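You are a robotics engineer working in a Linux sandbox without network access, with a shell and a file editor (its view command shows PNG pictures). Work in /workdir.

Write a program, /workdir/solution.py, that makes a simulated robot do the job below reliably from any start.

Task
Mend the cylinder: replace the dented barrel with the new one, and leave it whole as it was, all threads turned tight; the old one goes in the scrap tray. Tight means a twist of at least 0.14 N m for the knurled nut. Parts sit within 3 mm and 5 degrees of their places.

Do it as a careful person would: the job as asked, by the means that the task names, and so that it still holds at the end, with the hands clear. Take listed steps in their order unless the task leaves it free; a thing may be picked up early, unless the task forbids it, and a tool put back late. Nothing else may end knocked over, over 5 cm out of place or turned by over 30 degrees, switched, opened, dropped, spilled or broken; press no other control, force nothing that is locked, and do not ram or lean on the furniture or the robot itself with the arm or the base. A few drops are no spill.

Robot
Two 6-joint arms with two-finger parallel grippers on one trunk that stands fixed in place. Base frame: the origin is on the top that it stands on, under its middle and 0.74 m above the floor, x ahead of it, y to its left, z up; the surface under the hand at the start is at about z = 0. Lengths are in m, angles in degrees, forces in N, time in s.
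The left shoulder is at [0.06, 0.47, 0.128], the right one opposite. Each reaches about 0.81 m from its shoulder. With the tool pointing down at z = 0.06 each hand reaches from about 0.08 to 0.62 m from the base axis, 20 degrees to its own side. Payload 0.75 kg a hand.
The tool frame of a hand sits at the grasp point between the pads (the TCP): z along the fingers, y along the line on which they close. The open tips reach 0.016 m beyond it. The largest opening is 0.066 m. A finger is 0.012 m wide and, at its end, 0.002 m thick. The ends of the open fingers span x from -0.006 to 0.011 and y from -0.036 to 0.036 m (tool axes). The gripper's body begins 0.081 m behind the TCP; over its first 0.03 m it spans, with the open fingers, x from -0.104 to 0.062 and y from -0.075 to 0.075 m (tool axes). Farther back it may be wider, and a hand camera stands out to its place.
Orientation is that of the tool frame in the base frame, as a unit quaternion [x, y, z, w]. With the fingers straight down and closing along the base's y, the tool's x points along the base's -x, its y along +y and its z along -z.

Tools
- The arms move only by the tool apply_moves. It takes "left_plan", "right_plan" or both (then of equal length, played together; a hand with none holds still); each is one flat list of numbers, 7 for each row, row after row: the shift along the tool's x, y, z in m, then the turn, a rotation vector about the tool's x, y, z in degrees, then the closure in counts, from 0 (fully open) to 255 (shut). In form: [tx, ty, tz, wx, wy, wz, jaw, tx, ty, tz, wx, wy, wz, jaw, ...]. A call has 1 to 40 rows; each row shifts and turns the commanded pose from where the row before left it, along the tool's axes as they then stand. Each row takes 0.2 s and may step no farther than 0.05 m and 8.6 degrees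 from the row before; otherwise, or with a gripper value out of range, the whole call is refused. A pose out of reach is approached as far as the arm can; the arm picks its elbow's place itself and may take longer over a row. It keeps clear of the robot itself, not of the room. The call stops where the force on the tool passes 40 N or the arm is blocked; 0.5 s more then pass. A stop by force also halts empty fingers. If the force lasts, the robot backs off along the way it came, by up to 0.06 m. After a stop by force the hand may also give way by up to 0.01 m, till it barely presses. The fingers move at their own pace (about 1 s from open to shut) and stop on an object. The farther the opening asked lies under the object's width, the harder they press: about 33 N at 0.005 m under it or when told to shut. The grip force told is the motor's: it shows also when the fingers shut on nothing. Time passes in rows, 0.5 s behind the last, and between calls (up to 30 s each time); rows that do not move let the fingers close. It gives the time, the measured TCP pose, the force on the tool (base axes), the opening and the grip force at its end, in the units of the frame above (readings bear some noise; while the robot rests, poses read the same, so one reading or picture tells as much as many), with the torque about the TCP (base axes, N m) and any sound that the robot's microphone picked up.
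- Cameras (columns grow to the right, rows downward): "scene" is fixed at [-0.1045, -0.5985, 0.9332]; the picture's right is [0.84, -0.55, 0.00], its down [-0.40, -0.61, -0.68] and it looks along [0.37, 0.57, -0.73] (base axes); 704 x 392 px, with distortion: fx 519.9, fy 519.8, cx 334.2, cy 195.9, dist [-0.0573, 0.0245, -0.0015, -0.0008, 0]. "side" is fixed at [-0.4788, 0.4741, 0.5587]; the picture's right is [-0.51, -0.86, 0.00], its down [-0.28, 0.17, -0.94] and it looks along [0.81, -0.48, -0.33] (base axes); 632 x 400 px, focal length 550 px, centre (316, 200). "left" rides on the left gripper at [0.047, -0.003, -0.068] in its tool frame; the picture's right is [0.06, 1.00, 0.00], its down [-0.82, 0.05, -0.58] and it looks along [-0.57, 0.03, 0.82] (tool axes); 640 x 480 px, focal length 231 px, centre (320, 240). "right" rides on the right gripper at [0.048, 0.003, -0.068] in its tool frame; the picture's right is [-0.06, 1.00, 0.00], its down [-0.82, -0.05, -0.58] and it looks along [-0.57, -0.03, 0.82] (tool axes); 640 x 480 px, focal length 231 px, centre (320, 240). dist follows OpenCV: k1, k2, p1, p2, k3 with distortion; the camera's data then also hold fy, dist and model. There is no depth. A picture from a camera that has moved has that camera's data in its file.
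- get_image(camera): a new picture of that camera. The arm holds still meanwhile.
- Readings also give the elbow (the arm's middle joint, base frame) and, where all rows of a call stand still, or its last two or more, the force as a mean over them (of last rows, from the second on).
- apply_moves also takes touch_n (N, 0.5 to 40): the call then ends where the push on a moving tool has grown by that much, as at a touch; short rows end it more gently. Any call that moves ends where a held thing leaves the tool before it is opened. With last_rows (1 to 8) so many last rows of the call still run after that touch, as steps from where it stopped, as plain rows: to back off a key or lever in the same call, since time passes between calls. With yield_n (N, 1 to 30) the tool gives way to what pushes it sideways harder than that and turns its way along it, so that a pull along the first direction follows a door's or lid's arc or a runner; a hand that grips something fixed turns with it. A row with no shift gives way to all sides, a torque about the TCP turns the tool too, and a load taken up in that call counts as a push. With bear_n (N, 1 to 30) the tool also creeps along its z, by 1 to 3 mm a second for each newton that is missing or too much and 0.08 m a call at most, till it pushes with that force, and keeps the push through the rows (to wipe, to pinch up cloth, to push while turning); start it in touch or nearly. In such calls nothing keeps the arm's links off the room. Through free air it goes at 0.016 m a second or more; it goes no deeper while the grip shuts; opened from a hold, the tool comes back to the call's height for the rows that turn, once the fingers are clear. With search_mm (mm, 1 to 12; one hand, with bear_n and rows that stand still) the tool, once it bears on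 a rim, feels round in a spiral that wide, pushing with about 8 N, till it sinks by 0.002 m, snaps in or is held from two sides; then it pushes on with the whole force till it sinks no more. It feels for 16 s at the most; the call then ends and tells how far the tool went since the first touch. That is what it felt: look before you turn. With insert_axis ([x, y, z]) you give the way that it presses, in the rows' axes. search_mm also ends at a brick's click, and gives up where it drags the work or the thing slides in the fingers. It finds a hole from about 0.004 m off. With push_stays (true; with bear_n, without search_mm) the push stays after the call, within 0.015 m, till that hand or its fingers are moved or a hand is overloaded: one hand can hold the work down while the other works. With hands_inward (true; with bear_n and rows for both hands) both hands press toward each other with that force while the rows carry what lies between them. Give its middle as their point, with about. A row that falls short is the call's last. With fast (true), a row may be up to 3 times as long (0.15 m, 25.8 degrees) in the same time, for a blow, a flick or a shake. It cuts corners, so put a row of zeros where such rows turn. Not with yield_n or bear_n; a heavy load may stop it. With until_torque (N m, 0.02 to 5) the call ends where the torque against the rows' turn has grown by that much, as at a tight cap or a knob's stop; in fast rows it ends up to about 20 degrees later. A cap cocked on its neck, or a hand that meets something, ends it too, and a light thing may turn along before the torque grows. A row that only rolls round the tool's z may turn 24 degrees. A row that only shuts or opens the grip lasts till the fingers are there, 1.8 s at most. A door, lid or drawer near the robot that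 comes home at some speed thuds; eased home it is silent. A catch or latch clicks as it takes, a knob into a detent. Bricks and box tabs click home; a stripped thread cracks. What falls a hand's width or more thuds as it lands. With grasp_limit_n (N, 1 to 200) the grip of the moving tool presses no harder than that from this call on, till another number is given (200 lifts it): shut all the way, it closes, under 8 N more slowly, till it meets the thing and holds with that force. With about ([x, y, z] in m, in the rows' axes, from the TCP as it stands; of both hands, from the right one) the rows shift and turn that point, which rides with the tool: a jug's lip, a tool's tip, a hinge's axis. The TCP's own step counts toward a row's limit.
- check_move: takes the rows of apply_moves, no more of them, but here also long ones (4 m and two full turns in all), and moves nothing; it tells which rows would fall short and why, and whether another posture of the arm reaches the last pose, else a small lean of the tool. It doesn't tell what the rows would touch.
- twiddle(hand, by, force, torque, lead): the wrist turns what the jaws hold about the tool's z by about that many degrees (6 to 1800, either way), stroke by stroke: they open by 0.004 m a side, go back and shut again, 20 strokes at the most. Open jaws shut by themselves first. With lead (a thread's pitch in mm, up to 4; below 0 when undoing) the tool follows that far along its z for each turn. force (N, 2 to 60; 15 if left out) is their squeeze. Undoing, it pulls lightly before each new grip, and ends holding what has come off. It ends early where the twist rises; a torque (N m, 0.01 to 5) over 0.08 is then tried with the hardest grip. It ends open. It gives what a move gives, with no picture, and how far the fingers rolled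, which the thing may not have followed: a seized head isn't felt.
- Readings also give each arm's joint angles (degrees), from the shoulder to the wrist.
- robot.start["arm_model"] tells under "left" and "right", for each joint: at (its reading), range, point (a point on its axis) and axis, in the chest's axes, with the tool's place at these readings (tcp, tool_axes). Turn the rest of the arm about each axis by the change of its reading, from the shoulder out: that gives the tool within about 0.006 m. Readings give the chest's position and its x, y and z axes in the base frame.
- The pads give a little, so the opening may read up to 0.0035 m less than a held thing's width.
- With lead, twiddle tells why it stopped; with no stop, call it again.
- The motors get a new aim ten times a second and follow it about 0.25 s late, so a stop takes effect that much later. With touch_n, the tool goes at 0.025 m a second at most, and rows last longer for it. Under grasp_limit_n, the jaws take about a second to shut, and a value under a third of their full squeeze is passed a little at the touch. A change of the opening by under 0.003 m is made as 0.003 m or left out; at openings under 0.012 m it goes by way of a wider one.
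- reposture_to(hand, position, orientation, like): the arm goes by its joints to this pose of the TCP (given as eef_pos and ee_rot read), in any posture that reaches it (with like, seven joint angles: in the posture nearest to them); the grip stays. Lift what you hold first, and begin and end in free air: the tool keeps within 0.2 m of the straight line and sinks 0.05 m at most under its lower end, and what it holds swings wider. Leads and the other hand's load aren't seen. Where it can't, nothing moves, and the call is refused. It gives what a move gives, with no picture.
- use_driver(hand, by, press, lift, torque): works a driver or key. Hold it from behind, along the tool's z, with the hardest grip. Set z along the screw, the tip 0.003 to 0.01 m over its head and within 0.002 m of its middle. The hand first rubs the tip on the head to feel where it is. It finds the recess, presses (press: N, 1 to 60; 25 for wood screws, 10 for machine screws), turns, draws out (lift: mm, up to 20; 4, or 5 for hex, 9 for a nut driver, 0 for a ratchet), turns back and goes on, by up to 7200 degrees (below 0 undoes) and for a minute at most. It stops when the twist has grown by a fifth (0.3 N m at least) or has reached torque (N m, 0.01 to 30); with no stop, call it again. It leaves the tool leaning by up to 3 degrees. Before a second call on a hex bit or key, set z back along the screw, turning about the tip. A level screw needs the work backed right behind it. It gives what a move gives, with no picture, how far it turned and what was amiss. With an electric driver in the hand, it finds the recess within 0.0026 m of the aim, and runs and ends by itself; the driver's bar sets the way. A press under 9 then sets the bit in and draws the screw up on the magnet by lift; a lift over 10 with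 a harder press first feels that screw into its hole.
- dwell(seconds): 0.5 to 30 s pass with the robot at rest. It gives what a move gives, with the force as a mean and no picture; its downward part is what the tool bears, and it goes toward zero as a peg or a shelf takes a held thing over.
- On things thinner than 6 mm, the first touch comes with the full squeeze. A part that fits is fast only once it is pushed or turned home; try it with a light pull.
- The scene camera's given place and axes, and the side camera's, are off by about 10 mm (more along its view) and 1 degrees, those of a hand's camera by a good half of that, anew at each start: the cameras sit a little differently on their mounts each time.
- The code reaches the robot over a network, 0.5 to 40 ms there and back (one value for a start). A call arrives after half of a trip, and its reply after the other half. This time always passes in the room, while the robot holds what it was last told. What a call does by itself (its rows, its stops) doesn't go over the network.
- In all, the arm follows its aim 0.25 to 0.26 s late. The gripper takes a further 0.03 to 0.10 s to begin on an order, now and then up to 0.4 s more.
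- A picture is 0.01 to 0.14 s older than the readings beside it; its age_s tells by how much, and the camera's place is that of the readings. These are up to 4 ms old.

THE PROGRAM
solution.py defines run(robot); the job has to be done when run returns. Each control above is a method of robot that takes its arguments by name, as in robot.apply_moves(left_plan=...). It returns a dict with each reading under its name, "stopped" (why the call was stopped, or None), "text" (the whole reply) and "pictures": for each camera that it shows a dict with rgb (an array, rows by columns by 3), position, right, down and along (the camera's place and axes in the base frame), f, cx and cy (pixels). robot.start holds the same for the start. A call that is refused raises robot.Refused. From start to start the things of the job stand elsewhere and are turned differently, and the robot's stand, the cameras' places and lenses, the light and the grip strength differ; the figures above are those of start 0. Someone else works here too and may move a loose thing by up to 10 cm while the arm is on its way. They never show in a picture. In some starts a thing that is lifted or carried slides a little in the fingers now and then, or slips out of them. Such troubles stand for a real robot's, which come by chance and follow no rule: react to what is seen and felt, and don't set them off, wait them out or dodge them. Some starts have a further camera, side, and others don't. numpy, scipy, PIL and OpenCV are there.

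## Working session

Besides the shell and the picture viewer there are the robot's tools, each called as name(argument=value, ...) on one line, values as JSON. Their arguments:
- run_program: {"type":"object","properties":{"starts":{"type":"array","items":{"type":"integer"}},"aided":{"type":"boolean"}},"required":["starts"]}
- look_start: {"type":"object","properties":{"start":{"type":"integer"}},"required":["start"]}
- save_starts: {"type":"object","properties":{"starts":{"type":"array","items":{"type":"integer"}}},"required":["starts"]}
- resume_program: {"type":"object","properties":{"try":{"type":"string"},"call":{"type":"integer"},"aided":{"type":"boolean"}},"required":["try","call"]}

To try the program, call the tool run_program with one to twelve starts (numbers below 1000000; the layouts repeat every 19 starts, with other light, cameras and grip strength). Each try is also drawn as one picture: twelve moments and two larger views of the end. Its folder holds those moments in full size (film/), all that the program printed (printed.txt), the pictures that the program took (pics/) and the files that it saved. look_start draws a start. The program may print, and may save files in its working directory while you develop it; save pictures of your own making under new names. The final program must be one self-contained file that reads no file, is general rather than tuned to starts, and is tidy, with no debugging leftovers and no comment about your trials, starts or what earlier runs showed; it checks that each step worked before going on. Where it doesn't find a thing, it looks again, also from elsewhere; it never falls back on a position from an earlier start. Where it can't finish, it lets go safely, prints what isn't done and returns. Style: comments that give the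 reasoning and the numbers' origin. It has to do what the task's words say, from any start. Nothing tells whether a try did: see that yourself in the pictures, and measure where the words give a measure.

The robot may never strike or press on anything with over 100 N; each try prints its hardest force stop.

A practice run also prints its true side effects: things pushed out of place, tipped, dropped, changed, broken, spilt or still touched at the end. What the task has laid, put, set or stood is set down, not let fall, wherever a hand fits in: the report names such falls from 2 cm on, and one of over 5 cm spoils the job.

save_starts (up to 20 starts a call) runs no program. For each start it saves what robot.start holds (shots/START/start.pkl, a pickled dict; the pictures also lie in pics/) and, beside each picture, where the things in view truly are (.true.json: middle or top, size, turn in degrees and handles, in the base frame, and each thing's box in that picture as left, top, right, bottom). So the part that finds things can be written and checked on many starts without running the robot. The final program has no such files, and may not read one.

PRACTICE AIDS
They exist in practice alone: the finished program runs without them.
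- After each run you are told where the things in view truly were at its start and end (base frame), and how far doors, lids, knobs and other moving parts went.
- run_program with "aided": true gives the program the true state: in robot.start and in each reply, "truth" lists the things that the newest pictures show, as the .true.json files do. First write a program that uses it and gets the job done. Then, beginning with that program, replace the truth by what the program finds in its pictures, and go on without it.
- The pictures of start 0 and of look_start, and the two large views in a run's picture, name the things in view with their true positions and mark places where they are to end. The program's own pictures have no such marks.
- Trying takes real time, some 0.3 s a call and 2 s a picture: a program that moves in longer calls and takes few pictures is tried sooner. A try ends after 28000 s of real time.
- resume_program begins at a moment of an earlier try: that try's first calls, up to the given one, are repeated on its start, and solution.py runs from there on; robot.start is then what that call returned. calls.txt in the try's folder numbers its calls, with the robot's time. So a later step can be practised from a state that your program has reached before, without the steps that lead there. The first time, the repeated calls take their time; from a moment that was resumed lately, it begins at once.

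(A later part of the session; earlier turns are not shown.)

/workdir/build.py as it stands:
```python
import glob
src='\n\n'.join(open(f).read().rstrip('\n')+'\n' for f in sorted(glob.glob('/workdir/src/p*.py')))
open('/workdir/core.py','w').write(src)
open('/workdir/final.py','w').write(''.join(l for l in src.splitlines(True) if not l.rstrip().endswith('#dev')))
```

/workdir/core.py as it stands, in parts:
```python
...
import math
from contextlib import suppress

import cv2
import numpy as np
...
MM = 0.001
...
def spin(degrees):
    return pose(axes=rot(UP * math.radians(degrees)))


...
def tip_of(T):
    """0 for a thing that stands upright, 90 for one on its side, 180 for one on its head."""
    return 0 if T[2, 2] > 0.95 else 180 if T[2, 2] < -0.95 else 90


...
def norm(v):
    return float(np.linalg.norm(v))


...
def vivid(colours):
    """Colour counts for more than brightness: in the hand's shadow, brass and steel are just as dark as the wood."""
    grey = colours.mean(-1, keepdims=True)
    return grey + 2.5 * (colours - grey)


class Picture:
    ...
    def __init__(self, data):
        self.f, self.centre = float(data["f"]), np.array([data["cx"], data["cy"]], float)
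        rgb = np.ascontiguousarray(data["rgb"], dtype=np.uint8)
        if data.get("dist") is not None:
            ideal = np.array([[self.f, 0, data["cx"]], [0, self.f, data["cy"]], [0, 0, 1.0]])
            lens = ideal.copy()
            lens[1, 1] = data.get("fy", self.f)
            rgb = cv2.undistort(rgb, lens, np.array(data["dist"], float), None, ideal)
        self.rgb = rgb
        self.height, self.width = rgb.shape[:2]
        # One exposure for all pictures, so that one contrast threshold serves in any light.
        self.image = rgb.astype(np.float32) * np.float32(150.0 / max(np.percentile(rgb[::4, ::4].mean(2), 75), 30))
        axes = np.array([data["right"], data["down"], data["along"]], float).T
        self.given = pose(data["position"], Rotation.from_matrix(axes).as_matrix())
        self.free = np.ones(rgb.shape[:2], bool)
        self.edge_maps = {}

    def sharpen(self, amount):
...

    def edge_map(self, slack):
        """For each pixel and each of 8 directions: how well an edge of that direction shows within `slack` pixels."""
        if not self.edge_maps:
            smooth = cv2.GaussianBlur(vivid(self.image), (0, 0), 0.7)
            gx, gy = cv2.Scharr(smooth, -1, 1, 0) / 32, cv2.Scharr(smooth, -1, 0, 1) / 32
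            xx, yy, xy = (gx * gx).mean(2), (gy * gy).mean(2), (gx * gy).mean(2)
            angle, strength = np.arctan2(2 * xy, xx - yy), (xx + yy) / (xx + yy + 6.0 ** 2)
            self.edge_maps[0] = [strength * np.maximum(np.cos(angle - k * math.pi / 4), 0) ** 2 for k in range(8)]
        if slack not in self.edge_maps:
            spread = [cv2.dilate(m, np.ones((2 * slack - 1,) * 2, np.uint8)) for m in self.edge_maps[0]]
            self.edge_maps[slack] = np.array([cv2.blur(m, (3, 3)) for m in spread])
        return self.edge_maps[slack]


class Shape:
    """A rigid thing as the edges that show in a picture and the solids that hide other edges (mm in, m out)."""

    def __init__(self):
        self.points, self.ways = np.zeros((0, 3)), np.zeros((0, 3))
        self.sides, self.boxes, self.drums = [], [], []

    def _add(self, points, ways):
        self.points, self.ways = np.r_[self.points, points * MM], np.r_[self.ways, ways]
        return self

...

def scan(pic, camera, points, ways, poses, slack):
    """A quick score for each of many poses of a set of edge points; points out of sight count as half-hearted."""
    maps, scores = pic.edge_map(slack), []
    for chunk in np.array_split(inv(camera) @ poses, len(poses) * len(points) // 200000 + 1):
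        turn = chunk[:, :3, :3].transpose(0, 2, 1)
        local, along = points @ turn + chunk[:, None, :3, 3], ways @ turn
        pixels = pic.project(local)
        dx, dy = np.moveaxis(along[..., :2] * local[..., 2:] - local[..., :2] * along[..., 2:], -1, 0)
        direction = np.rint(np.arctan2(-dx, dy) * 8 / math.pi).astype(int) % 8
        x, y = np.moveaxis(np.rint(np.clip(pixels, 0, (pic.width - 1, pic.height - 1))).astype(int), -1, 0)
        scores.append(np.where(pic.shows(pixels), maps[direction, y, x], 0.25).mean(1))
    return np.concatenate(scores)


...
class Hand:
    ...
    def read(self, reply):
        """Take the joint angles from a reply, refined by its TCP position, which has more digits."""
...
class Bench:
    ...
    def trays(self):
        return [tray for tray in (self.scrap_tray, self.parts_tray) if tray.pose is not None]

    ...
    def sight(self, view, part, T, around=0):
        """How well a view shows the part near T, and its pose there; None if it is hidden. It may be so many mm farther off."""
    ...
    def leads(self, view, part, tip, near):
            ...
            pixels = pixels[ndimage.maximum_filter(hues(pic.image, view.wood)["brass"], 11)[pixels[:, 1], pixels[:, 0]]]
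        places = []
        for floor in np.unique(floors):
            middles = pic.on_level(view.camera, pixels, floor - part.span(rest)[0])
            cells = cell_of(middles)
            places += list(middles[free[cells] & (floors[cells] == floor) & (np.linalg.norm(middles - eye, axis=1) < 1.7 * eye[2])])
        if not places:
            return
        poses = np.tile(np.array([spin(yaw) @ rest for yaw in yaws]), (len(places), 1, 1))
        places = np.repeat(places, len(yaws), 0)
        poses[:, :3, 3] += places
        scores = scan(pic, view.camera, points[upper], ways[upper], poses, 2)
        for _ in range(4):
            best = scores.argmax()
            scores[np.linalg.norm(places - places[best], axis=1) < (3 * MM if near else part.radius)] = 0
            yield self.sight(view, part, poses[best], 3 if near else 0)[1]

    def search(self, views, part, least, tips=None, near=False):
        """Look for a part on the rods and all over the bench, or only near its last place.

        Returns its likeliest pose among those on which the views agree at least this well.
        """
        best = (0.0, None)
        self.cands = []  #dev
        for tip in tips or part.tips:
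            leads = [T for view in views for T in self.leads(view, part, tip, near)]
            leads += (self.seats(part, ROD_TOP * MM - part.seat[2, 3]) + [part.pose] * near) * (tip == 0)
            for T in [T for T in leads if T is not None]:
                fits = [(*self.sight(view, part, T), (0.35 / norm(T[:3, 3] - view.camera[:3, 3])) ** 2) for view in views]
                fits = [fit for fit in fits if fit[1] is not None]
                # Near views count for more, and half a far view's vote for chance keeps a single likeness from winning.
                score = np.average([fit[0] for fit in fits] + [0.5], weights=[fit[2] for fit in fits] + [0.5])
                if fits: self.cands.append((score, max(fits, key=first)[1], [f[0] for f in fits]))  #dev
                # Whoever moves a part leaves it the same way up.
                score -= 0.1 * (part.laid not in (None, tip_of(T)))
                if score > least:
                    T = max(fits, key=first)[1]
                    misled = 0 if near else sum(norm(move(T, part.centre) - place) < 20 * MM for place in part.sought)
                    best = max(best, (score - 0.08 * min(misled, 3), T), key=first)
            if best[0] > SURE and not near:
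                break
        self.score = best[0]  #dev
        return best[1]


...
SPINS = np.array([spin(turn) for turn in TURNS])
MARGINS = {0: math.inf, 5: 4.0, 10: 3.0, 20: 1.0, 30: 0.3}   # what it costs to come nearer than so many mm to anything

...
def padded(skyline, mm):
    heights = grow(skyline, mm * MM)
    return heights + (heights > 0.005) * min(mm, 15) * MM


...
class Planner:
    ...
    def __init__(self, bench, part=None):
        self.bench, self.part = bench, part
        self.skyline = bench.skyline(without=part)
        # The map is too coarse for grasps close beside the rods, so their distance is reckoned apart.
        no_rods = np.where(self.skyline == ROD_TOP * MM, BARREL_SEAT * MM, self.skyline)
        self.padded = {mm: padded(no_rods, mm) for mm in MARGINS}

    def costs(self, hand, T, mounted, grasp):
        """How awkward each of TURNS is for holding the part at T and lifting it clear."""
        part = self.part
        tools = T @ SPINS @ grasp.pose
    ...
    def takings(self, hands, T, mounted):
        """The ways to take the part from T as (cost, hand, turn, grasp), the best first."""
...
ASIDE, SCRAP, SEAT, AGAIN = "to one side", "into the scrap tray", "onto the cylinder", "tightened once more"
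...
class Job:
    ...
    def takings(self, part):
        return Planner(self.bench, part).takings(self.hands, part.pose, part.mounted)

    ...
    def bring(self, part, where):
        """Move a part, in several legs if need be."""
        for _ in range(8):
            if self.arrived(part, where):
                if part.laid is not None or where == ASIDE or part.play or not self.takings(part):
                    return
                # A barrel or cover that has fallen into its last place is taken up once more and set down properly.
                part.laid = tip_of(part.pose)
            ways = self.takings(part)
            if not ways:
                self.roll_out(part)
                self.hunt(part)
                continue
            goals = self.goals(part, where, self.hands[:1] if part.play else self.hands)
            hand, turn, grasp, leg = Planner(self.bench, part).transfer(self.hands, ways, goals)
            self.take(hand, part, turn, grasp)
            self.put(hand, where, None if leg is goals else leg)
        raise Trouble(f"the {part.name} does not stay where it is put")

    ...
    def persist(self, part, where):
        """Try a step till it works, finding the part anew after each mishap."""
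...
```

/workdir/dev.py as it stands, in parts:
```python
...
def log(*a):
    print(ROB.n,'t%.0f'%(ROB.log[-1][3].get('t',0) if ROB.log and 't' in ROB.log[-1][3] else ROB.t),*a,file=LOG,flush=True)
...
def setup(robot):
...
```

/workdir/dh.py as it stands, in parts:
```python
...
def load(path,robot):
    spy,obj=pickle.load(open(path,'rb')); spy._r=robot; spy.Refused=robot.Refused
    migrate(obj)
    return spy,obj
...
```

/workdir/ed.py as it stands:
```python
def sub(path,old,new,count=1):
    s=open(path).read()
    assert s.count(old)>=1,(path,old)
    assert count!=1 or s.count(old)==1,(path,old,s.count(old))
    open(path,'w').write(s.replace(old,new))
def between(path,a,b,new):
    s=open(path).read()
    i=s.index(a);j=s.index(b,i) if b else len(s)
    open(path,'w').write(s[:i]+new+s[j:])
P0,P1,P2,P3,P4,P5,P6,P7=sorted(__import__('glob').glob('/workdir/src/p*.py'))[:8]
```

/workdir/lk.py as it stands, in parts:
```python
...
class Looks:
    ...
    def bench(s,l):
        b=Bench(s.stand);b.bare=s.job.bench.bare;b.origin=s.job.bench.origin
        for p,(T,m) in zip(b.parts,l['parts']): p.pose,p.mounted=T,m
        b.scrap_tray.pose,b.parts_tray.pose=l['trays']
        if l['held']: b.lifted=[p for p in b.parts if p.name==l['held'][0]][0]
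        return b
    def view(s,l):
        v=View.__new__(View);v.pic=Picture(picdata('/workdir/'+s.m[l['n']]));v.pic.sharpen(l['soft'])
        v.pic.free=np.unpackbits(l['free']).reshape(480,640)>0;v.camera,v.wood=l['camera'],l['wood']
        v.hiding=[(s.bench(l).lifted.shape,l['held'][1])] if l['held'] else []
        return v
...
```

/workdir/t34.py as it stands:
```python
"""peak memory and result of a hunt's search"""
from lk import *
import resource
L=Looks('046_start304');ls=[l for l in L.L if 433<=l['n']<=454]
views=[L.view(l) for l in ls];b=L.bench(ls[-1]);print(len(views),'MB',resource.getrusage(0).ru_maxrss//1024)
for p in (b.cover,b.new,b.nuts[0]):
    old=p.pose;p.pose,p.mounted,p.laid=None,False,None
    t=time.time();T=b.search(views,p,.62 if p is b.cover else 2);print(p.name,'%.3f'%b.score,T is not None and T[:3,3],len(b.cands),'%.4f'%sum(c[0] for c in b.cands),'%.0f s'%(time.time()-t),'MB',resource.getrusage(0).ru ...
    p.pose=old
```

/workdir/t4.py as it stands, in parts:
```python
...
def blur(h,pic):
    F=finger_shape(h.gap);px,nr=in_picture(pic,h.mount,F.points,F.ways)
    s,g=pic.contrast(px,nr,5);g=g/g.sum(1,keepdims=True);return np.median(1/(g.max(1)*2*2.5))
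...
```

```bash
cd /workdir; grep -n "scan(" src/*.py | cut -c1-190; cat > /tmp/e49.py <<'E'
from ed import *
import re
between(P1,'    def edge_map(self, slack):','''

class Shape''','''    @cached_property
    def edge_map(self):
        """For each of 8 directions and each pixel: how well an edge of that direction shows within two pixels, from 0 to 255."""
        smooth = cv2.GaussianBlur(vivid(self.image), (0, 0), 0.7)
        gx, gy = cv2.Scharr(smooth, -1, 1, 0) / 32, cv2.Scharr(smooth, -1, 0, 1) / 32
        xx, yy, xy = (gx * gx).mean(2), (gy * gy).mean(2), (gx * gy).mean(2)
        angle, strength = np.arctan2(2 * xy, xx - yy), 255 * (xx + yy) / (xx + yy + 6.0 ** 2)
        maps = (strength * np.maximum(np.cos(angle - k * math.pi / 4), 0) ** 2 for k in range(8))
        return np.array([np.rint(cv2.blur(cv2.dilate(m, np.ones((3, 3), np.uint8)), (3, 3))).astype(np.uint8) for m in maps])
''')
sub(P1,'''        self.edge_maps = {}
''','')
sub(P0,'''from contextlib import suppress
''','''from contextlib import suppress
from functools import cached_property
''')
sub(P1,'def scan(pic, camera, points, ways, poses, slack):','def scan(pic, camera, points, ways, poses):')
sub(P1,'''    maps, scores = pic.edge_map(slack), []
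''','''    scores = []
''')
sub(P1,'// 200000 + 1','// 50000 + 1')
sub(P1,'maps[direction, y, x], 0.25)','pic.edge_map[direction, y, x] / 255, 0.25)')
between(P5,'''        poses = np.tile(np.array([spin(yaw) @ rest''','''    def search(''','''        places, turns = np.array(places), [spin(yaw) @ rest for yaw in yaws]
        shifts = np.tile(np.eye(4), (len(places), 1, 1))
        shifts[:, :3, 3] = places
        scores = np.array([scan(pic, view.camera, points[upper], ways[upper], shifts @ turn) for turn in turns])
        for _ in range(4):
            turn, best = np.unravel_index(scores.argmax(), scores.shape)
            scores[:, np.linalg.norm(places - places[best], axis=1) < (3 * MM if near else part.radius)] = 0
            yield self.sight(view, part, shifts[best] @ turns[turn], 3 if near else 0)[1]

''')
for p in (P1,P4,P5,P7):
    s=open(p).read();s=re.sub(r'(scan\(.*?(?:poses|holds)), 2\)',r'\1)',s);open(p,'w').write(s)
sub(P6,'MARGINS = {0: math.inf, 5: 4.0,','MARGINS = {0: math.inf, 1: 8.0, 5: 4.0,')
sub(P6,'''        self.padded = {mm: padded(no_rods, mm) for mm in MARGINS}
''','''        self.padded = {mm: padded(no_rods, mm) for mm in MARGINS}
        # The trays are light and give way, so as a last resort a finger may squeeze in between a rim and a part that cannot be rolled.
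        if part and tip_of(part.pose) != 90:
            self.padded[0] = np.where(np.isin(no_rods, [tray.rim for tray in bench.trays()]), 0, no_rods)
''')
sub(P7,'''                if part.laid is not None or where == ASIDE or part.play or not self.takings(part):
                    return
                # A barrel or cover that has fallen into its last place is taken up once more and set down properly.
''','''                if part.laid is not None or part.mounted and part.play or not self.takings(part):
                    return
                # A part that has only fallen there may be in the way later on, so it is taken up and set down properly.
''')
E
PYTHONPATH=. python3 /tmp/e49.py; python3 build.py; grep -n "scan(" src/*.py | cut -c1-190; grep -n "Planner(" src/*.py | cut -c1-150; python3 t34.py
```

```text
src/p1_edges.py:244:def scan(pic, camera, points, ways, poses, slack):
src/p4_bench.py:126:            for T in poses[np.argsort(-scan(pic, camera, points[low], ways[low], poses, 2))[:8]]:
src/p5_things.py:235:            best = max([best] + [fitted(T) for T in poses[np.argsort(-scan(view.pic, view.camera, points, ways, poses, 2))[:3]]], key=first)
src/p5_things.py:270:        scores = scan(pic, view.camera, points[upper], ways[upper], poses, 2)
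src/p7_job.py:96:            for hold in holds[np.argsort(-scan(pic, hand.mount, points[::2], ways[::2], holds, 2))[:3]]:
src/p1_edges.py:240:def scan(pic, camera, points, ways, poses):
src/p4_bench.py:126:            for T in poses[np.argsort(-scan(pic, camera, points[low], ways[low], poses))[:8]]:
src/p5_things.py:235:            best = max([best] + [fitted(T) for T in poses[np.argsort(-scan(view.pic, view.camera, points, ways, poses))[:3]]], key=first)
src/p5_things.py:270:        scores = np.array([scan(pic, view.camera, points[upper], ways[upper], shifts @ turn) for turn in turns])
src/p7_job.py:96:            for hold in holds[np.argsort(-scan(pic, hand.mount, points[::2], ways[::2], holds))[:3]]:
src/p7_job.py:27:        tools = Planner(self.bench).route(hand, T)
src/p7_job.py:153:            hand, _, tools = Planner(self.bench, part).rolling(self.hands)
src/p7_job.py:168:        return Planner(self.bench, part).takings(self.hands, part.pose, part.mounted)
src/p7_job.py:189:            if off > 15 * MM or off > 3 * MM and Planner(self.bench, part).costs(hand, part.pose, part.mounted, grasp)[turn // 3] ==
src/p7_job.py:229:        return Planner(self.bench, part).spots(hands, self.bench.stand[:3, 3] + 0.17 * towards / norm(towards), 30, 0.02, part.play)
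src/p7_job.py:238:            planner = Planner(bench, part)
src/p7_job.py:312:        hand, grasp, tools = Planner(self.bench, part).rolling(self.hands)
src/p7_job.py:347:            hand, turn, grasp, leg = Planner(self.bench, part).transfer(self.hands, ways, goals)
10 MB 152
end cover 0.857 [0.083  0.2096 0.005 ] 50 20.9483 10 s MB 206
new barrel 0.000 False 113 47.5400 18 s MB 206
nut 1 0.000 False 146 49.8282 14 s MB 206
```

```bash
cd /workdir; cat >> dev.py <<'E'
def resume_step(robot,run,step):
    """resume at the start of a step; only that step is done"""
    spy,job=load(f'/workdir/runs/{run}/step{step}.pkl',robot);spy.log=[]
    setup(spy)
    try: job.persist(*job.steps[0]);log('END')
    except Exception as e: log(traceback.format_exc());print('FAIL',repr(e))
    finally: pickle.dump(spy.log,open('calls.pkl','wb'));pickle.dump(spy.looks,open('looks.pkl','wb'))
E
cat > solution.py <<'E'
import sys; sys.path.insert(0,'/workdir')
import dev
def run(robot):
    dev.resume_step(robot,'049_start312',7)
E
```

```text
(no output)
```

resume_program(try="049_start312", call=429, aided=true)

```text
start 312: the program ran to its end; ended at 1443 s after 233 calls; force stops 0; side effects: none; picture: runs/050_start312/film.png
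truly, at the start (base frame, m): new barrel middle [0.176, 0.126, 0.035], turned 127.0 degrees; end cover middle [0.185, -0.025, 0.149], turned -90.0 degrees; knurled nut middle [0.162, -0.002, 0.17], turned -90.0 degrees; knurled nut middle [0.208, -0.002, 0.17], turned -90.0 degrees; knurled nut middle [0.162, -0.048, 0.17], turned -90.0 degrees; knurled nut middle [0.208, -0.048, 0.17], turned -90.0 degrees; dented barrel middle [0.185, -0.025, 0.105], turned -90.0 degrees; scrap tray top [0.23, -0.218, 0.004], turned -111.0 degrees; leaflet middle [0.479, -0.15, 0.133], turned -88.0 degrees; scrap tray middle [0.23, -0.218, 0.018], turned -111.0 degrees; blue parts tray middle [0.205, 0.295, 0.008], turned -90.0 degrees
truly, at the end (base frame, m): new barrel middle [0.185, -0.025, 0.105], turned -137.0 degrees; end cover middle [0.186, -0.026, 0.149], turned 90.0 degrees; knurled nut middle [0.325, -0.069, 0.01], turned -12.0 degrees; knurled nut middle [0.304, -0.113, 0.01], turned 91.0 degrees; knurled nut middle [0.214, -0.371, 0.01], turned 73.0 degrees; knurled nut middle [0.264, -0.382, 0.01], turned 38.0 degrees; dented barrel middle [0.253, -0.205, 0.03], turned 172.0 degrees; scrap tray top [0.255, -0.25, 0.004], turned -110.0 degrees; scrap tray middle [0.255, -0.25, 0.018], turned -110.0 degrees; leaflet middle [0.479, -0.15, 0.133], turned -88.0 degrees; blue parts tray middle [0.205, 0.295, 0.008], turned -90.0 degrees
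442 the fingers touched something on their way to the end cover; looking again
465 the fingers touched something on their way to the end cover; looking again
488 the fingers touched something on their way to the end cover; looking again
512 the fingers touched something on their way to the end cover; looking again
536 the fingers touched something on their way to the end cover; looking again
561 the fingers touched something on their way to the end cover; looking again
586 the fingers touched something on their way to the end cover; looking again
610 the fingers touched something on their way to the end cover; looking again
```

run_program(starts=[312,313,314,315,316,318,319,320,322,324,326,328], aided=true)

```text
start 312: the program ran to its end; ended at 1851 s after 1036 calls; force stops 1, the hardest at 46 N; side effects: none; picture: runs/051_start312/film.png
truly, at the start (base frame, m): new barrel middle [0.176, 0.126, 0.035], turned 127.0 degrees; end cover middle [0.185, -0.025, 0.149], turned -90.0 degrees; knurled nut middle [0.162, -0.002, 0.17], turned -90.0 degrees; knurled nut middle [0.208, -0.002, 0.17], turned -90.0 degrees; knurled nut middle [0.162, -0.048, 0.17], turned -90.0 degrees; knurled nut middle [0.208, -0.048, 0.17], turned -90.0 degrees; dented barrel middle [0.185, -0.025, 0.105], turned -90.0 degrees; scrap tray top [0.23, -0.218, 0.004], turned -111.0 degrees; leaflet middle [0.479, -0.15, 0.133], turned -88.0 degrees; scrap tray middle [0.23, -0.218, 0.018], turned -111.0 degrees; blue parts tray middle [0.205, 0.295, 0.008], turned -90.0 degrees
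truly, at the end (base frame, m): new barrel middle [0.185, -0.025, 0.105], turned 6.0 degrees; end cover middle [0.185, -0.026, 0.148], turned 90.0 degrees; knurled nut middle [0.162, -0.002, 0.17], turned -32.0 degrees; knurled nut middle [0.208, -0.002, 0.17], turned 52.0 degrees; knurled nut middle [0.162, -0.048, 0.17], turned 45.0 degrees; knurled nut middle [0.208, -0.048, 0.17], turned 35.0 degrees; dented barrel middle [0.236, -0.22, 0.039], turned -127.0 degrees; scrap tray top [0.235, -0.22, 0.004], turned -109.0 degrees; blue parts tray middle [0.205, 0.299, 0.008], turned -89.0 degrees; scrap tray middle [0.235, -0.22, 0.018], turned -109.0 degrees; leaflet middle [0.479, -0.15, 0.133], turned -88.0 degrees
plan {('end cover', 1): 0.11651838296517268, ('new barrel', 1): 0.5416173636747016, ('end cover', 2): 0.30109611207233067}
272 injected slip; looking again
302 injected slip; looking again
348 the end cover is not where it was; looking again
423 injected slip; looking again
561 stopped in row 24 (right hand): the force on the tool passed its limit at 46 N (the readings are from after the stop); the commanded pose is now the measured one; looking again

start 313: the program ran to its end; ended at 1543 s after 882 calls; force stops 0; side effects: none; picture: runs/051_start313/film.png
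truly, at the start (base frame, m): new barrel middle [0.322, 0.047, 0.035], turned -112.0 degrees; end cover middle [0.235, 0.125, 0.149], turned -90.0 degrees; knurled nut middle [0.212, 0.148, 0.17], turned -90.0 degrees; knurled nut middle [0.258, 0.148, 0.17], turned -90.0 degrees; knurled nut middle [0.212, 0.102, 0.17], turned -90.0 degrees; knurled nut middle [0.258, 0.102, 0.17], turned -90.0 degrees; dented barrel middle [0.235, 0.125, 0.105], turned -90.0 degrees; leaflet middle [0.504, 0.21, 0.133], turned -88.0 degrees; blue parts tray middle [0.255, 0.445, 0.008], turned -90.0 degrees
truly, at the end (base frame, m): new barrel middle [0.235, 0.125, 0.105], turned -135.0 degrees; end cover middle [0.235, 0.125, 0.148], turned -90.0 degrees; knurled nut middle [0.212, 0.148, 0.17], turned 25.0 degrees; knurled nut middle [0.258, 0.148, 0.17], turned 114.0 degrees; knurled nut middle [0.212, 0.102, 0.17], turned 18.0 degrees; knurled nut middle [0.258, 0.102, 0.17], turned -101.0 degrees; dented barrel middle [0.162, -0.166, 0.039], turned -16.0 degrees; blue parts tray middle [0.255, 0.445, 0.008], turned -90.0 degrees; leaflet middle [0.504, 0.21, 0.133], turned -88.0 degrees
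plan {('nut 2', 1): 0.4220254584679336, ('nut 2', 2): 0.5895698941947912, ('nut 4', 1): 0.3591383495531457}
125 injected slip; looking again
153 injected slip; looking again
295 injected slip; looking again

start 314: the program ran to its end; ended at 1138 s after 477 calls; force stops 0; side effects: none; picture: runs/051_start314/film.png
truly, at the start (base frame, m): new barrel middle [0.327, 0.123, 0.035], turned -169.0 degrees; end cover middle [0.235, 0.025, 0.149], turned -90.0 degrees; knurled nut middle [0.212, 0.048, 0.17], turned -90.0 degrees; knurled nut middle [0.258, 0.048, 0.17], turned -90.0 degrees; knurled nut middle [0.212, 0.002, 0.17], turned -90.0 degrees; knurled nut middle [0.258, 0.002, 0.17], turned -90.0 degrees; dented barrel middle [0.235, 0.025, 0.105], turned -90.0 degrees; scrap tray top [0.154, -0.158, 0.004], turned -109.0 degrees; blue parts tray middle [0.255, 0.345, 0.008], turned -90.0 degrees; leaflet middle [0.589, 0.136, 0.133], turned -91.0 degrees; scrap tray middle [0.154, -0.158, 0.018], turned -109.0 degrees
truly, at the end (base frame, m): new barrel middle [0.327, 0.123, 0.035], turned -169.0 degrees; end cover middle [0.175, 0.183, 0.014], turned -90.0 degrees; knurled nut middle [0.224, 0.361, 0.015], turned -170.0 degrees; knurled nut middle [0.246, 0.419, 0.015], turned 146.0 degrees; knurled nut middle [0.28, 0.334, 0.014], turned 127.0 degrees; knurled nut middle [0.286, 0.399, 0.014], turned 127.0 degrees; dented barrel middle [0.212, 0.0, 0.129], turned 168.0 degrees; scrap tray top [0.154, -0.158, 0.004], turned -109.0 degrees; leaflet middle [0.589, 0.136, 0.133], turned -91.0 degrees; blue parts tray middle [0.259, 0.372, 0.008], turned -97.0 degrees; scrap tray middle [0.154, -0.158, 0.018], turned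 -109.0 degrees
plan {('end cover', 1): 0.5560641912192906, ('dented barrel', 1): 0.2039342481285223, ('new barrel', 1): 0.3136541538366814}
280 injected slip; looking again
345 injected slip; looking again
367 no hand reaches the dented barrel; looking again
378 no hand reaches the dented barrel; looking again
389 no hand reaches the dented barrel; looking again
400 no hand reaches the dented barrel; looking again
411 no hand reaches the dented barrel; looking again
422 no hand reaches the dented barrel; looking again
433 no hand reaches the dented barrel; looking again
444 no hand reaches the dented barrel; looking again
455 no hand reaches the dented barrel; looking again
466 no hand reaches the dented barrel; looking again
477 no hand reaches the dented barrel; looking again
FAIL 477 Trouble('gave up on the dented barrel') ['    r=f(s,*a,**k)', '  File "/workdir/core.py", line 1965, in persist']

start 315: the program ran to its end; ended at 2073 s after 1213 calls; force stops 0; side effects: none; picture: runs/051_start315/film.png
truly, at the start (base frame, m): new barrel middle [0.33, 0.116, 0.035], turned -7.0 degrees; end cover middle [0.235, 0.025, 0.149], turned -90.0 degrees; knurled nut middle [0.212, 0.048, 0.17], turned -90.0 degrees; knurled nut middle [0.258, 0.048, 0.17], turned -90.0 degrees; knurled nut middle [0.212, 0.002, 0.17], turned -90.0 degrees; knurled nut middle [0.258, 0.002, 0.17], turned -90.0 degrees; dented barrel middle [0.235, 0.025, 0.105], turned -90.0 degrees; scrap tray top [0.275, -0.236, 0.004], turned -59.0 degrees; scrap tray middle [0.275, -0.236, 0.018], turned -59.0 degrees; leaflet middle [0.556, 0.068, 0.133], turned -89.0 degrees; blue parts tray middle [0.255, 0.345, 0.008], turned -90.0 degrees
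truly, at the end (base frame, m): new barrel middle [0.235, 0.025, 0.105], turned -28.0 degrees; end cover middle [0.235, 0.024, 0.148], turned 0.0 degrees; knurled nut middle [0.212, 0.048, 0.17], turned 9.0 degrees; knurled nut middle [0.258, 0.048, 0.17], turned 27.0 degrees; knurled nut middle [0.212, 0.002, 0.17], turned -31.0 degrees; knurled nut middle [0.258, 0.002, 0.17], turned 63.0 degrees; dented barrel middle [0.273, -0.235, 0.039], turned -131.0 degrees; scrap tray top [0.275, -0.236, 0.004], turned -59.0 degrees; blue parts tray middle [0.255, 0.345, 0.008], turned -90.0 degrees; scrap tray middle [0.275, -0.236, 0.018], turned -59.0 degrees
plan {('nut 4', 1): 0.6911001763011484, ('end cover', 1): 0.8928563490560864, ('nut 1', 2): 0.6665322079528038}
272 injected slip; looking again
335 injected slip; looking again
410 the end cover is not where it was; looking again
642 injected slip; looking again
658 the nut 1 is not where it was; looking again

start 316: the program ran to its end; ended at 1706 s after 930 calls; force stops 0; side effects: none; picture: runs/051_start316/film.png
truly, at the start (base frame, m): new barrel middle [0.333, 0.11, 0.035], turned -66.0 degrees; end cover middle [0.235, 0.125, 0.149], turned -90.0 degrees; knurled nut middle [0.212, 0.148, 0.17], turned -90.0 degrees; knurled nut middle [0.258, 0.148, 0.17], turned -90.0 degrees; knurled nut middle [0.212, 0.102, 0.17], turned -90.0 degrees; knurled nut middle [0.258, 0.102, 0.17], turned -90.0 degrees; dented barrel middle [0.235, 0.125, 0.105], turned -90.0 degrees; scrap tray top [0.225, -0.17, 0.004], turned -97.0 degrees; blue parts tray middle [0.255, 0.445, 0.008], turned -90.0 degrees; scrap tray middle [0.225, -0.17, 0.018], turned -97.0 degrees; leaflet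 middle [0.552, 0.024, 0.133], turned -80.0 degrees
truly, at the end (base frame, m): new barrel middle [0.235, 0.125, 0.105], turned -121.0 degrees; end cover middle [0.235, 0.125, 0.148], turned -90.0 degrees; knurled nut middle [0.212, 0.148, 0.17], turned -16.0 degrees; knurled nut middle [0.258, 0.148, 0.17], turned 39.0 degrees; knurled nut middle [0.212, 0.102, 0.17], turned -32.0 degrees; knurled nut middle [0.258, 0.102, 0.17], turned 33.0 degrees; dented barrel middle [0.225, -0.169, 0.039], turned 138.0 degrees; scrap tray top [0.225, -0.17, 0.004], turned -97.0 degrees; blue parts tray middle [0.255, 0.445, 0.008], turned -90.0 degrees; scrap tray middle [0.225, -0.17, 0.018], turned -97.0 degrees
plan {('dented barrel', 1): 0.5136839251299006, ('end cover', 2): 0.18775305658207442, ('end cover', 1): 0.7402968737099213}
258 injected slip; looking again
338 injected slip; looking again

start 318: the program ran to its end; ended at 2085 s after 710 calls; force stops 0; side effects: cyl barrel old was dropped, not set down; picture: runs/051_start318/film.png
truly, at the start (base frame, m): new barrel middle [0.097, 0.154, 0.035], turned -128.0 degrees; end cover middle [0.235, 0.125, 0.149], turned -90.0 degrees; knurled nut middle [0.212, 0.148, 0.17], turned -90.0 degrees; knurled nut middle [0.258, 0.148, 0.17], turned -90.0 degrees; knurled nut middle [0.212, 0.102, 0.17], turned -90.0 degrees; knurled nut middle [0.258, 0.102, 0.17], turned -90.0 degrees; dented barrel middle [0.235, 0.125, 0.105], turned -90.0 degrees; scrap tray top [0.163, -0.111, 0.004], turned -89.0 degrees; blue parts tray middle [0.255, 0.445, 0.008], turned -90.0 degrees; leaflet middle [0.505, 0.07, 0.133], turned -88.0 degrees
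truly, at the end (base frame, m): new barrel middle [-0.062, 0.186, 0.035], turned -97.0 degrees; end cover middle [0.435, 0.403, 0.014], turned 0.0 degrees; knurled nut middle [0.159, 0.298, 0.01], turned 94.0 degrees; knurled nut middle [0.284, 0.483, 0.014], turned 147.0 degrees; knurled nut middle [0.28, 0.418, 0.014], turned 133.0 degrees; knurled nut middle [0.144, 0.236, 0.01], turned 59.0 degrees; dented barrel middle [0.213, 0.082, 0.105], turned -103.0 degrees; scrap tray top [0.163, -0.111, 0.004], turned -89.0 degrees; blue parts tray middle [0.255, 0.455, 0.008], turned -93.0 degrees; scrap tray middle [0.163, -0.111, 0.018], turned -89.0 degrees; leaflet middle [0.505, 0.07, 0.133], turned -88.0 degrees
plan {('dented barrel', 1): 0.18281438967440833, ('end cover', 1): 0.4628646153313398, ('new barrel', 1): 0.5531151597493595}
272 injected slip; looking again
376 injected slip; looking again
403 the dented barrel is not where it was; looking again
426 no hand reaches the dented barrel; looking again
468 injected slip; looking again
490 no hand reaches the new barrel; looking again
512 no hand reaches the new barrel; looking again
534 no hand reaches the new barrel; looking again
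556 no hand reaches the new barrel; looking again
578 no hand reaches the new barrel; looking again
600 no hand reaches the new barrel; looking again
622 no hand reaches the new barrel; looking again
644 no hand reaches the new barrel; looking again
666 no hand reaches the new barrel; looking again
688 no hand reaches the new barrel; looking again
710 no hand reaches the new barrel; looking again
FAIL 710 Trouble('gave up on the new barrel') ['    r=f(s,*a,**k)', '  File "/workdir/core.py", line 1965, in persist']

start 319: the program ran to its end; ended at 1925 s after 1087 calls; force stops 0; side effects: none; picture: runs/051_start319/film.png
truly, at the start (base frame, m): new barrel middle [0.299, -0.003, 0.035], turned -100.0 degrees; end cover middle [0.165, 0.075, 0.149], turned 90.0 degrees; knurled nut middle [0.188, 0.052, 0.17], turned 90.0 degrees; knurled nut middle [0.142, 0.052, 0.17], turned 90.0 degrees; knurled nut middle [0.188, 0.098, 0.17], turned 90.0 degrees; knurled nut middle [0.142, 0.098, 0.17], turned 90.0 degrees; dented barrel middle [0.165, 0.075, 0.105], turned 90.0 degrees; scrap tray top [0.265, 0.226, 0.004], turned 126.0 degrees; scrap tray middle [0.265, 0.226, 0.018], turned 126.0 degrees; blue parts tray middle [0.145, -0.245, 0.008], turned 90.0 degrees
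truly, at the end (base frame, m): new barrel middle [0.165, 0.075, 0.105], turned -134.0 degrees; end cover middle [0.165, 0.075, 0.148], turned 180.0 degrees; knurled nut middle [0.188, 0.052, 0.17], turned 161.0 degrees; knurled nut middle [0.142, 0.052, 0.17], turned -133.0 degrees; knurled nut middle [0.188, 0.098, 0.17], turned 76.0 degrees; knurled nut middle [0.142, 0.098, 0.17], turned -131.0 degrees; dented barrel middle [0.265, 0.226, 0.039], turned 130.0 degrees; scrap tray top [0.266, 0.227, 0.004], turned 125.0 degrees; scrap tray middle [0.266, 0.227, 0.018], turned 125.0 degrees; blue parts tray middle [0.145, -0.245, 0.008], turned 90.0 degrees
plan {('nut 2', 1): 0.3255013125652962, ('end cover', 2): 0.39059735796232864, ('new barrel', 1): 0.3823344424154155}
129 injected slip; looking again
161 the fingers touched something on their way to the nut 2; looking again
194 the fingers touched something on their way to the nut 2; looking again
215 the nut 2 is not where it was; looking again
528 injected slip; looking again
609 injected slip; looking again

start 320: the program ran to its end; ended at 2251 s after 1095 calls; force stops 0; side effects: none; picture: runs/051_start320/film.png
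truly, at the start (base frame, m): new barrel middle [0.277, 0.306, 0.035], turned -84.0 degrees; end cover middle [0.235, 0.125, 0.149], turned -90.0 degrees; knurled nut middle [0.212, 0.148, 0.17], turned -90.0 degrees; knurled nut middle [0.258, 0.148, 0.17], turned -90.0 degrees; knurled nut middle [0.212, 0.102, 0.17], turned -90.0 degrees; knurled nut middle [0.258, 0.102, 0.17], turned -90.0 degrees; dented barrel middle [0.235, 0.125, 0.105], turned -90.0 degrees; scrap tray top [0.162, -0.131, 0.004], turned -104.0 degrees; blue parts tray middle [0.255, 0.445, 0.008], turned -90.0 degrees
truly, at the end (base frame, m): new barrel middle [0.235, 0.125, 0.105], turned -138.0 degrees; end cover middle [0.235, 0.125, 0.148], turned 180.0 degrees; knurled nut middle [0.212, 0.148, 0.17], turned 30.0 degrees; knurled nut middle [0.258, 0.148, 0.17], turned 29.0 degrees; knurled nut middle [0.212, 0.102, 0.17], turned 19.0 degrees; knurled nut middle [0.258, 0.102, 0.17], turned 28.0 degrees; dented barrel middle [0.162, -0.134, 0.039], turned 153.0 degrees; scrap tray top [0.161, -0.136, 0.004], turned -106.0 degrees; blue parts tray middle [0.255, 0.445, 0.008], turned -90.0 degrees
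plan {('dented barrel', 1): 0.6134620084596556, ('end cover', 1): 0.38186506097731243, ('end cover', 2): 0.2553571922305853}
271 injected slip; looking again
308 injected slip; looking again
335 the end cover is not where it was; looking again
359 the end cover is nowhere to be seen; looking again
384 the end cover is not where it was; looking again
467 injected slip; looking again
568 stopped in row 7 (right hand): the held thing left the tool; the commanded pose is now the measured one; looking again

start 322: the program ran to its end; ended at 1925 s after 559 calls; force stops 0; side effects: none; picture: runs/051_start322/film.png
truly, at the start (base frame, m): new barrel middle [0.154, 0.081, 0.035], turned 99.0 degrees; end cover middle [0.235, 0.125, 0.149], turned -90.0 degrees; knurled nut middle [0.212, 0.148, 0.17], turned -90.0 degrees; knurled nut middle [0.258, 0.148, 0.17], turned -90.0 degrees; knurled nut middle [0.212, 0.102, 0.17], turned -90.0 degrees; knurled nut middle [0.258, 0.102, 0.17], turned -90.0 degrees; dented barrel middle [0.235, 0.125, 0.105], turned -90.0 degrees; scrap tray top [0.139, -0.108, 0.004], turned -92.0 degrees; leaflet middle [0.485, 0.219, 0.133], turned -78.0 degrees; blue parts tray middle [0.255, 0.445, 0.008], turned -90.0 degrees
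truly, at the end (base frame, m): new barrel middle [0.154, 0.081, 0.035], turned 99.0 degrees; end cover middle [0.265, 0.407, 0.028], turned 71.0 degrees; knurled nut middle [0.155, 0.296, 0.01], turned 90.0 degrees; knurled nut middle [0.283, 0.478, 0.014], turned 145.0 degrees; knurled nut middle [0.288, 0.427, 0.015], turned 127.0 degrees; knurled nut middle [0.144, 0.235, 0.01], turned 59.0 degrees; dented barrel middle [0.235, 0.125, 0.105], turned -90.0 degrees; scrap tray top [0.139, -0.108, 0.004], turned -92.0 degrees; scrap tray middle [0.139, -0.108, 0.018], turned -92.0 degrees; blue parts tray middle [0.255, 0.453, 0.008], turned -91.0 degrees; leaflet middle [0.485, 0.219, 0.133], turned -78.0 degrees
plan {('end cover', 2): 0.30848358801509446, ('end cover', 1): 0.5625377699435714, ('dented barrel', 1): 0.2509278333940257}
269 injected slip; looking again
294 the end cover is not where it was; looking again
320 the end cover is not where it was; looking again
346 the end cover is not where it was; looking again
372 the end cover is not where it was; looking again
403 the end cover is not where it was; looking again
429 the end cover is not where it was; looking again
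457 the end cover is not where it was; looking again
484 no hand reaches the end cover; looking again
515 the end cover is not where it was; looking again
543 the end cover is not where it was; looking again
559 the end cover is not where it was; looking again
FAIL 559 Trouble('gave up on the end cover') ['    r=f(s,*a,**k)', '  File "/workdir/core.py", line 1965, in persist']

start 324: the program ran to its end; ended at 1958 s after 599 calls; force stops 0; side effects: cyl cover is still touched; picture: runs/051_start324/film.png
truly, at the start (base frame, m): new barrel middle [0.35, 0.018, 0.035], turned 38.0 degrees; end cover middle [0.235, 0.125, 0.149], turned -90.0 degrees; knurled nut middle [0.212, 0.148, 0.17], turned -90.0 degrees; knurled nut middle [0.258, 0.148, 0.17], turned -90.0 degrees; knurled nut middle [0.212, 0.102, 0.17], turned -90.0 degrees; knurled nut middle [0.258, 0.102, 0.17], turned -90.0 degrees; dented barrel middle [0.235, 0.125, 0.105], turned -90.0 degrees; scrap tray top [0.182, -0.144, 0.004], turned -91.0 degrees; blue parts tray middle [0.255, 0.445, 0.008], turned -90.0 degrees; leaflet middle [0.578, 0.113, 0.133], turned -74.0 degrees
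truly, at the end (base frame, m): new barrel middle [0.35, 0.018, 0.035], turned 38.0 degrees; end cover middle [0.303, 0.437, 0.022], turned 174.0 degrees; knurled nut middle [0.16, 0.297, 0.01], turned 88.0 degrees; knurled nut middle [0.284, 0.488, 0.014], turned 153.0 degrees; knurled nut middle [0.315, 0.476, 0.014], turned 0.0 degrees; knurled nut middle [0.145, 0.237, 0.01], turned 58.0 degrees; dented barrel middle [0.235, 0.125, 0.105], turned -90.0 degrees; scrap tray top [0.182, -0.144, 0.004], turned -91.0 degrees; blue parts tray middle [0.256, 0.464, 0.008], turned -91.0 degrees; leaflet middle [0.578, 0.113, 0.133], turned -74.0 degrees
plan {('end cover', 1): 0.3492431958310821, ('end cover', 2): 0.555365687637702, ('dented barrel', 1): 0.7695853923729942}
260 injected slip; looking again
291 injected slip; looking again
317 the end cover is not where it was; looking again
353 the fingers touched something on their way to the end cover; looking again
379 the end cover is not where it was; looking again
416 the fingers touched something on their way to the end cover; looking again
444 the end cover is not where it was; looking again
481 the fingers touched something on their way to the end cover; looking again
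511 the end cover is not where it was; looking again
537 no hand reaches the end cover; looking again
563 the end cover is not where it was; looking again
599 the fingers touched something on their way to the end cover; looking again
FAIL 599 Trouble('gave up on the end cover') ['    r=f(s,*a,**k)', '  File "/workdir/core.py", line 1965, in persist']

start 326: the program ran to its end; ended at 2380 s after 806 calls; force stops 0; side effects: none; picture: runs/051_start326/film.png
truly, at the start (base frame, m): new barrel middle [0.149, 0.111, 0.035], turned -29.0 degrees; end cover middle [0.235, 0.125, 0.149], turned -90.0 degrees; knurled nut middle [0.212, 0.148, 0.17], turned -90.0 degrees; knurled nut middle [0.258, 0.148, 0.17], turned -90.0 degrees; knurled nut middle [0.212, 0.102, 0.17], turned -90.0 degrees; knurled nut middle [0.258, 0.102, 0.17], turned -90.0 degrees; dented barrel middle [0.235, 0.125, 0.105], turned -90.0 degrees; scrap tray top [0.237, -0.172, 0.004], turned -123.0 degrees; blue parts tray middle [0.255, 0.445, 0.008], turned -90.0 degrees; leaflet middle [0.524, 0.049, 0.133], turned -82.0 degrees; scrap tray middle [0.237, -0.172, 0.018], turned -123.0 degrees
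truly, at the end (base frame, m): new barrel middle [0.158, 0.115, 0.026], turned -16.0 degrees; end cover middle [0.399, 0.4, 0.014], turned 0.0 degrees; knurled nut middle [0.142, 0.276, 0.01], turned 89.0 degrees; knurled nut middle [0.284, 0.49, 0.014], turned 159.0 degrees; knurled nut middle [0.282, 0.428, 0.014], turned 138.0 degrees; knurled nut middle [0.188, 0.263, 0.01], turned 125.0 degrees; dented barrel middle [0.229, -0.187, 0.039], turned -24.0 degrees; scrap tray top [0.229, -0.188, 0.004], turned -118.0 degrees; leaflet middle [0.524, 0.049, 0.133], turned -82.0 degrees; scrap tray middle [0.229, -0.188, 0.018], turned -118.0 degrees
plan {('new barrel', 1): 0.8438048631447019, ('end cover', 1): 0.45117916465785446, ('dented barrel', 1): 0.6406058918501708}
277 injected slip; looking again
294 the end cover is not where it was; looking again
318 the end cover is nowhere to be seen; looking again
345 the end cover is not where it was; looking again
374 the end cover is not where it was; looking again
398 the end cover is nowhere to be seen; looking again
425 the end cover is not where it was; looking again
449 the end cover is nowhere to be seen; looking again
478 the end cover is not where it was; looking again
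502 the end cover is nowhere to be seen; looking again
618 injected slip; looking again
685 injected slip; looking again
696 no hand reaches the new barrel; looking again
707 no hand reaches the new barrel; looking again
718 no hand reaches the new barrel; looking again
729 no hand reaches the new barrel; looking again
740 no hand reaches the new barrel; looking again
751 no hand reaches the new barrel; looking again
762 no hand reaches the new barrel; looking again
773 no hand reaches the new barrel; looking again
784 no hand reaches the new barrel; looking again
795 no hand reaches the new barrel; looking again
806 no hand reaches the new barrel; looking again
FAIL 806 Trouble('gave up on the new barrel') ['    r=f(s,*a,**k)', '  File "/workdir/core.py", line 1965, in persist']

start 328: the program ran to its end; ended at 1637 s after 925 calls; force stops 0; side effects: none; picture: runs/051_start328/film.png
truly, at the start (base frame, m): new barrel middle [0.374, 0.068, 0.035], turned 3.0 degrees; end cover middle [0.235, 0.125, 0.149], turned -90.0 degrees; knurled nut middle [0.212, 0.148, 0.17], turned -90.0 degrees; knurled nut middle [0.258, 0.148, 0.17], turned -90.0 degrees; knurled nut middle [0.212, 0.102, 0.17], turned -90.0 degrees; knurled nut middle [0.258, 0.102, 0.17], turned -90.0 degrees; dented barrel middle [0.235, 0.125, 0.105], turned -90.0 degrees; scrap tray top [0.139, -0.159, 0.004], turned -87.0 degrees; blue parts tray middle [0.255, 0.445, 0.008], turned -90.0 degrees; leaflet middle [0.587, 0.13, 0.133], turned -91.0 degrees
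truly, at the end (base frame, m): new barrel middle [0.235, 0.125, 0.105], turned -36.0 degrees; end cover middle [0.235, 0.125, 0.148], turned -90.0 degrees; knurled nut middle [0.212, 0.148, 0.17], turned 28.0 degrees; knurled nut middle [0.258, 0.148, 0.17], turned 28.0 degrees; knurled nut middle [0.212, 0.102, 0.17], turned 36.0 degrees; knurled nut middle [0.258, 0.102, 0.17], turned 25.0 degrees; dented barrel middle [0.138, -0.156, 0.039], turned 117.0 degrees; scrap tray top [0.139, -0.159, 0.004], turned -87.0 degrees; blue parts tray middle [0.256, 0.445, 0.008], turned -90.0 degrees
plan {('end cover', 1): 0.6351582119095659, ('end cover', 2): 0.7519874080208399, ('dented barrel', 1): 0.6148140723829654}
246 injected slip; looking again
316 injected slip; looking again
479 the end cover is not where it was; looking again
```

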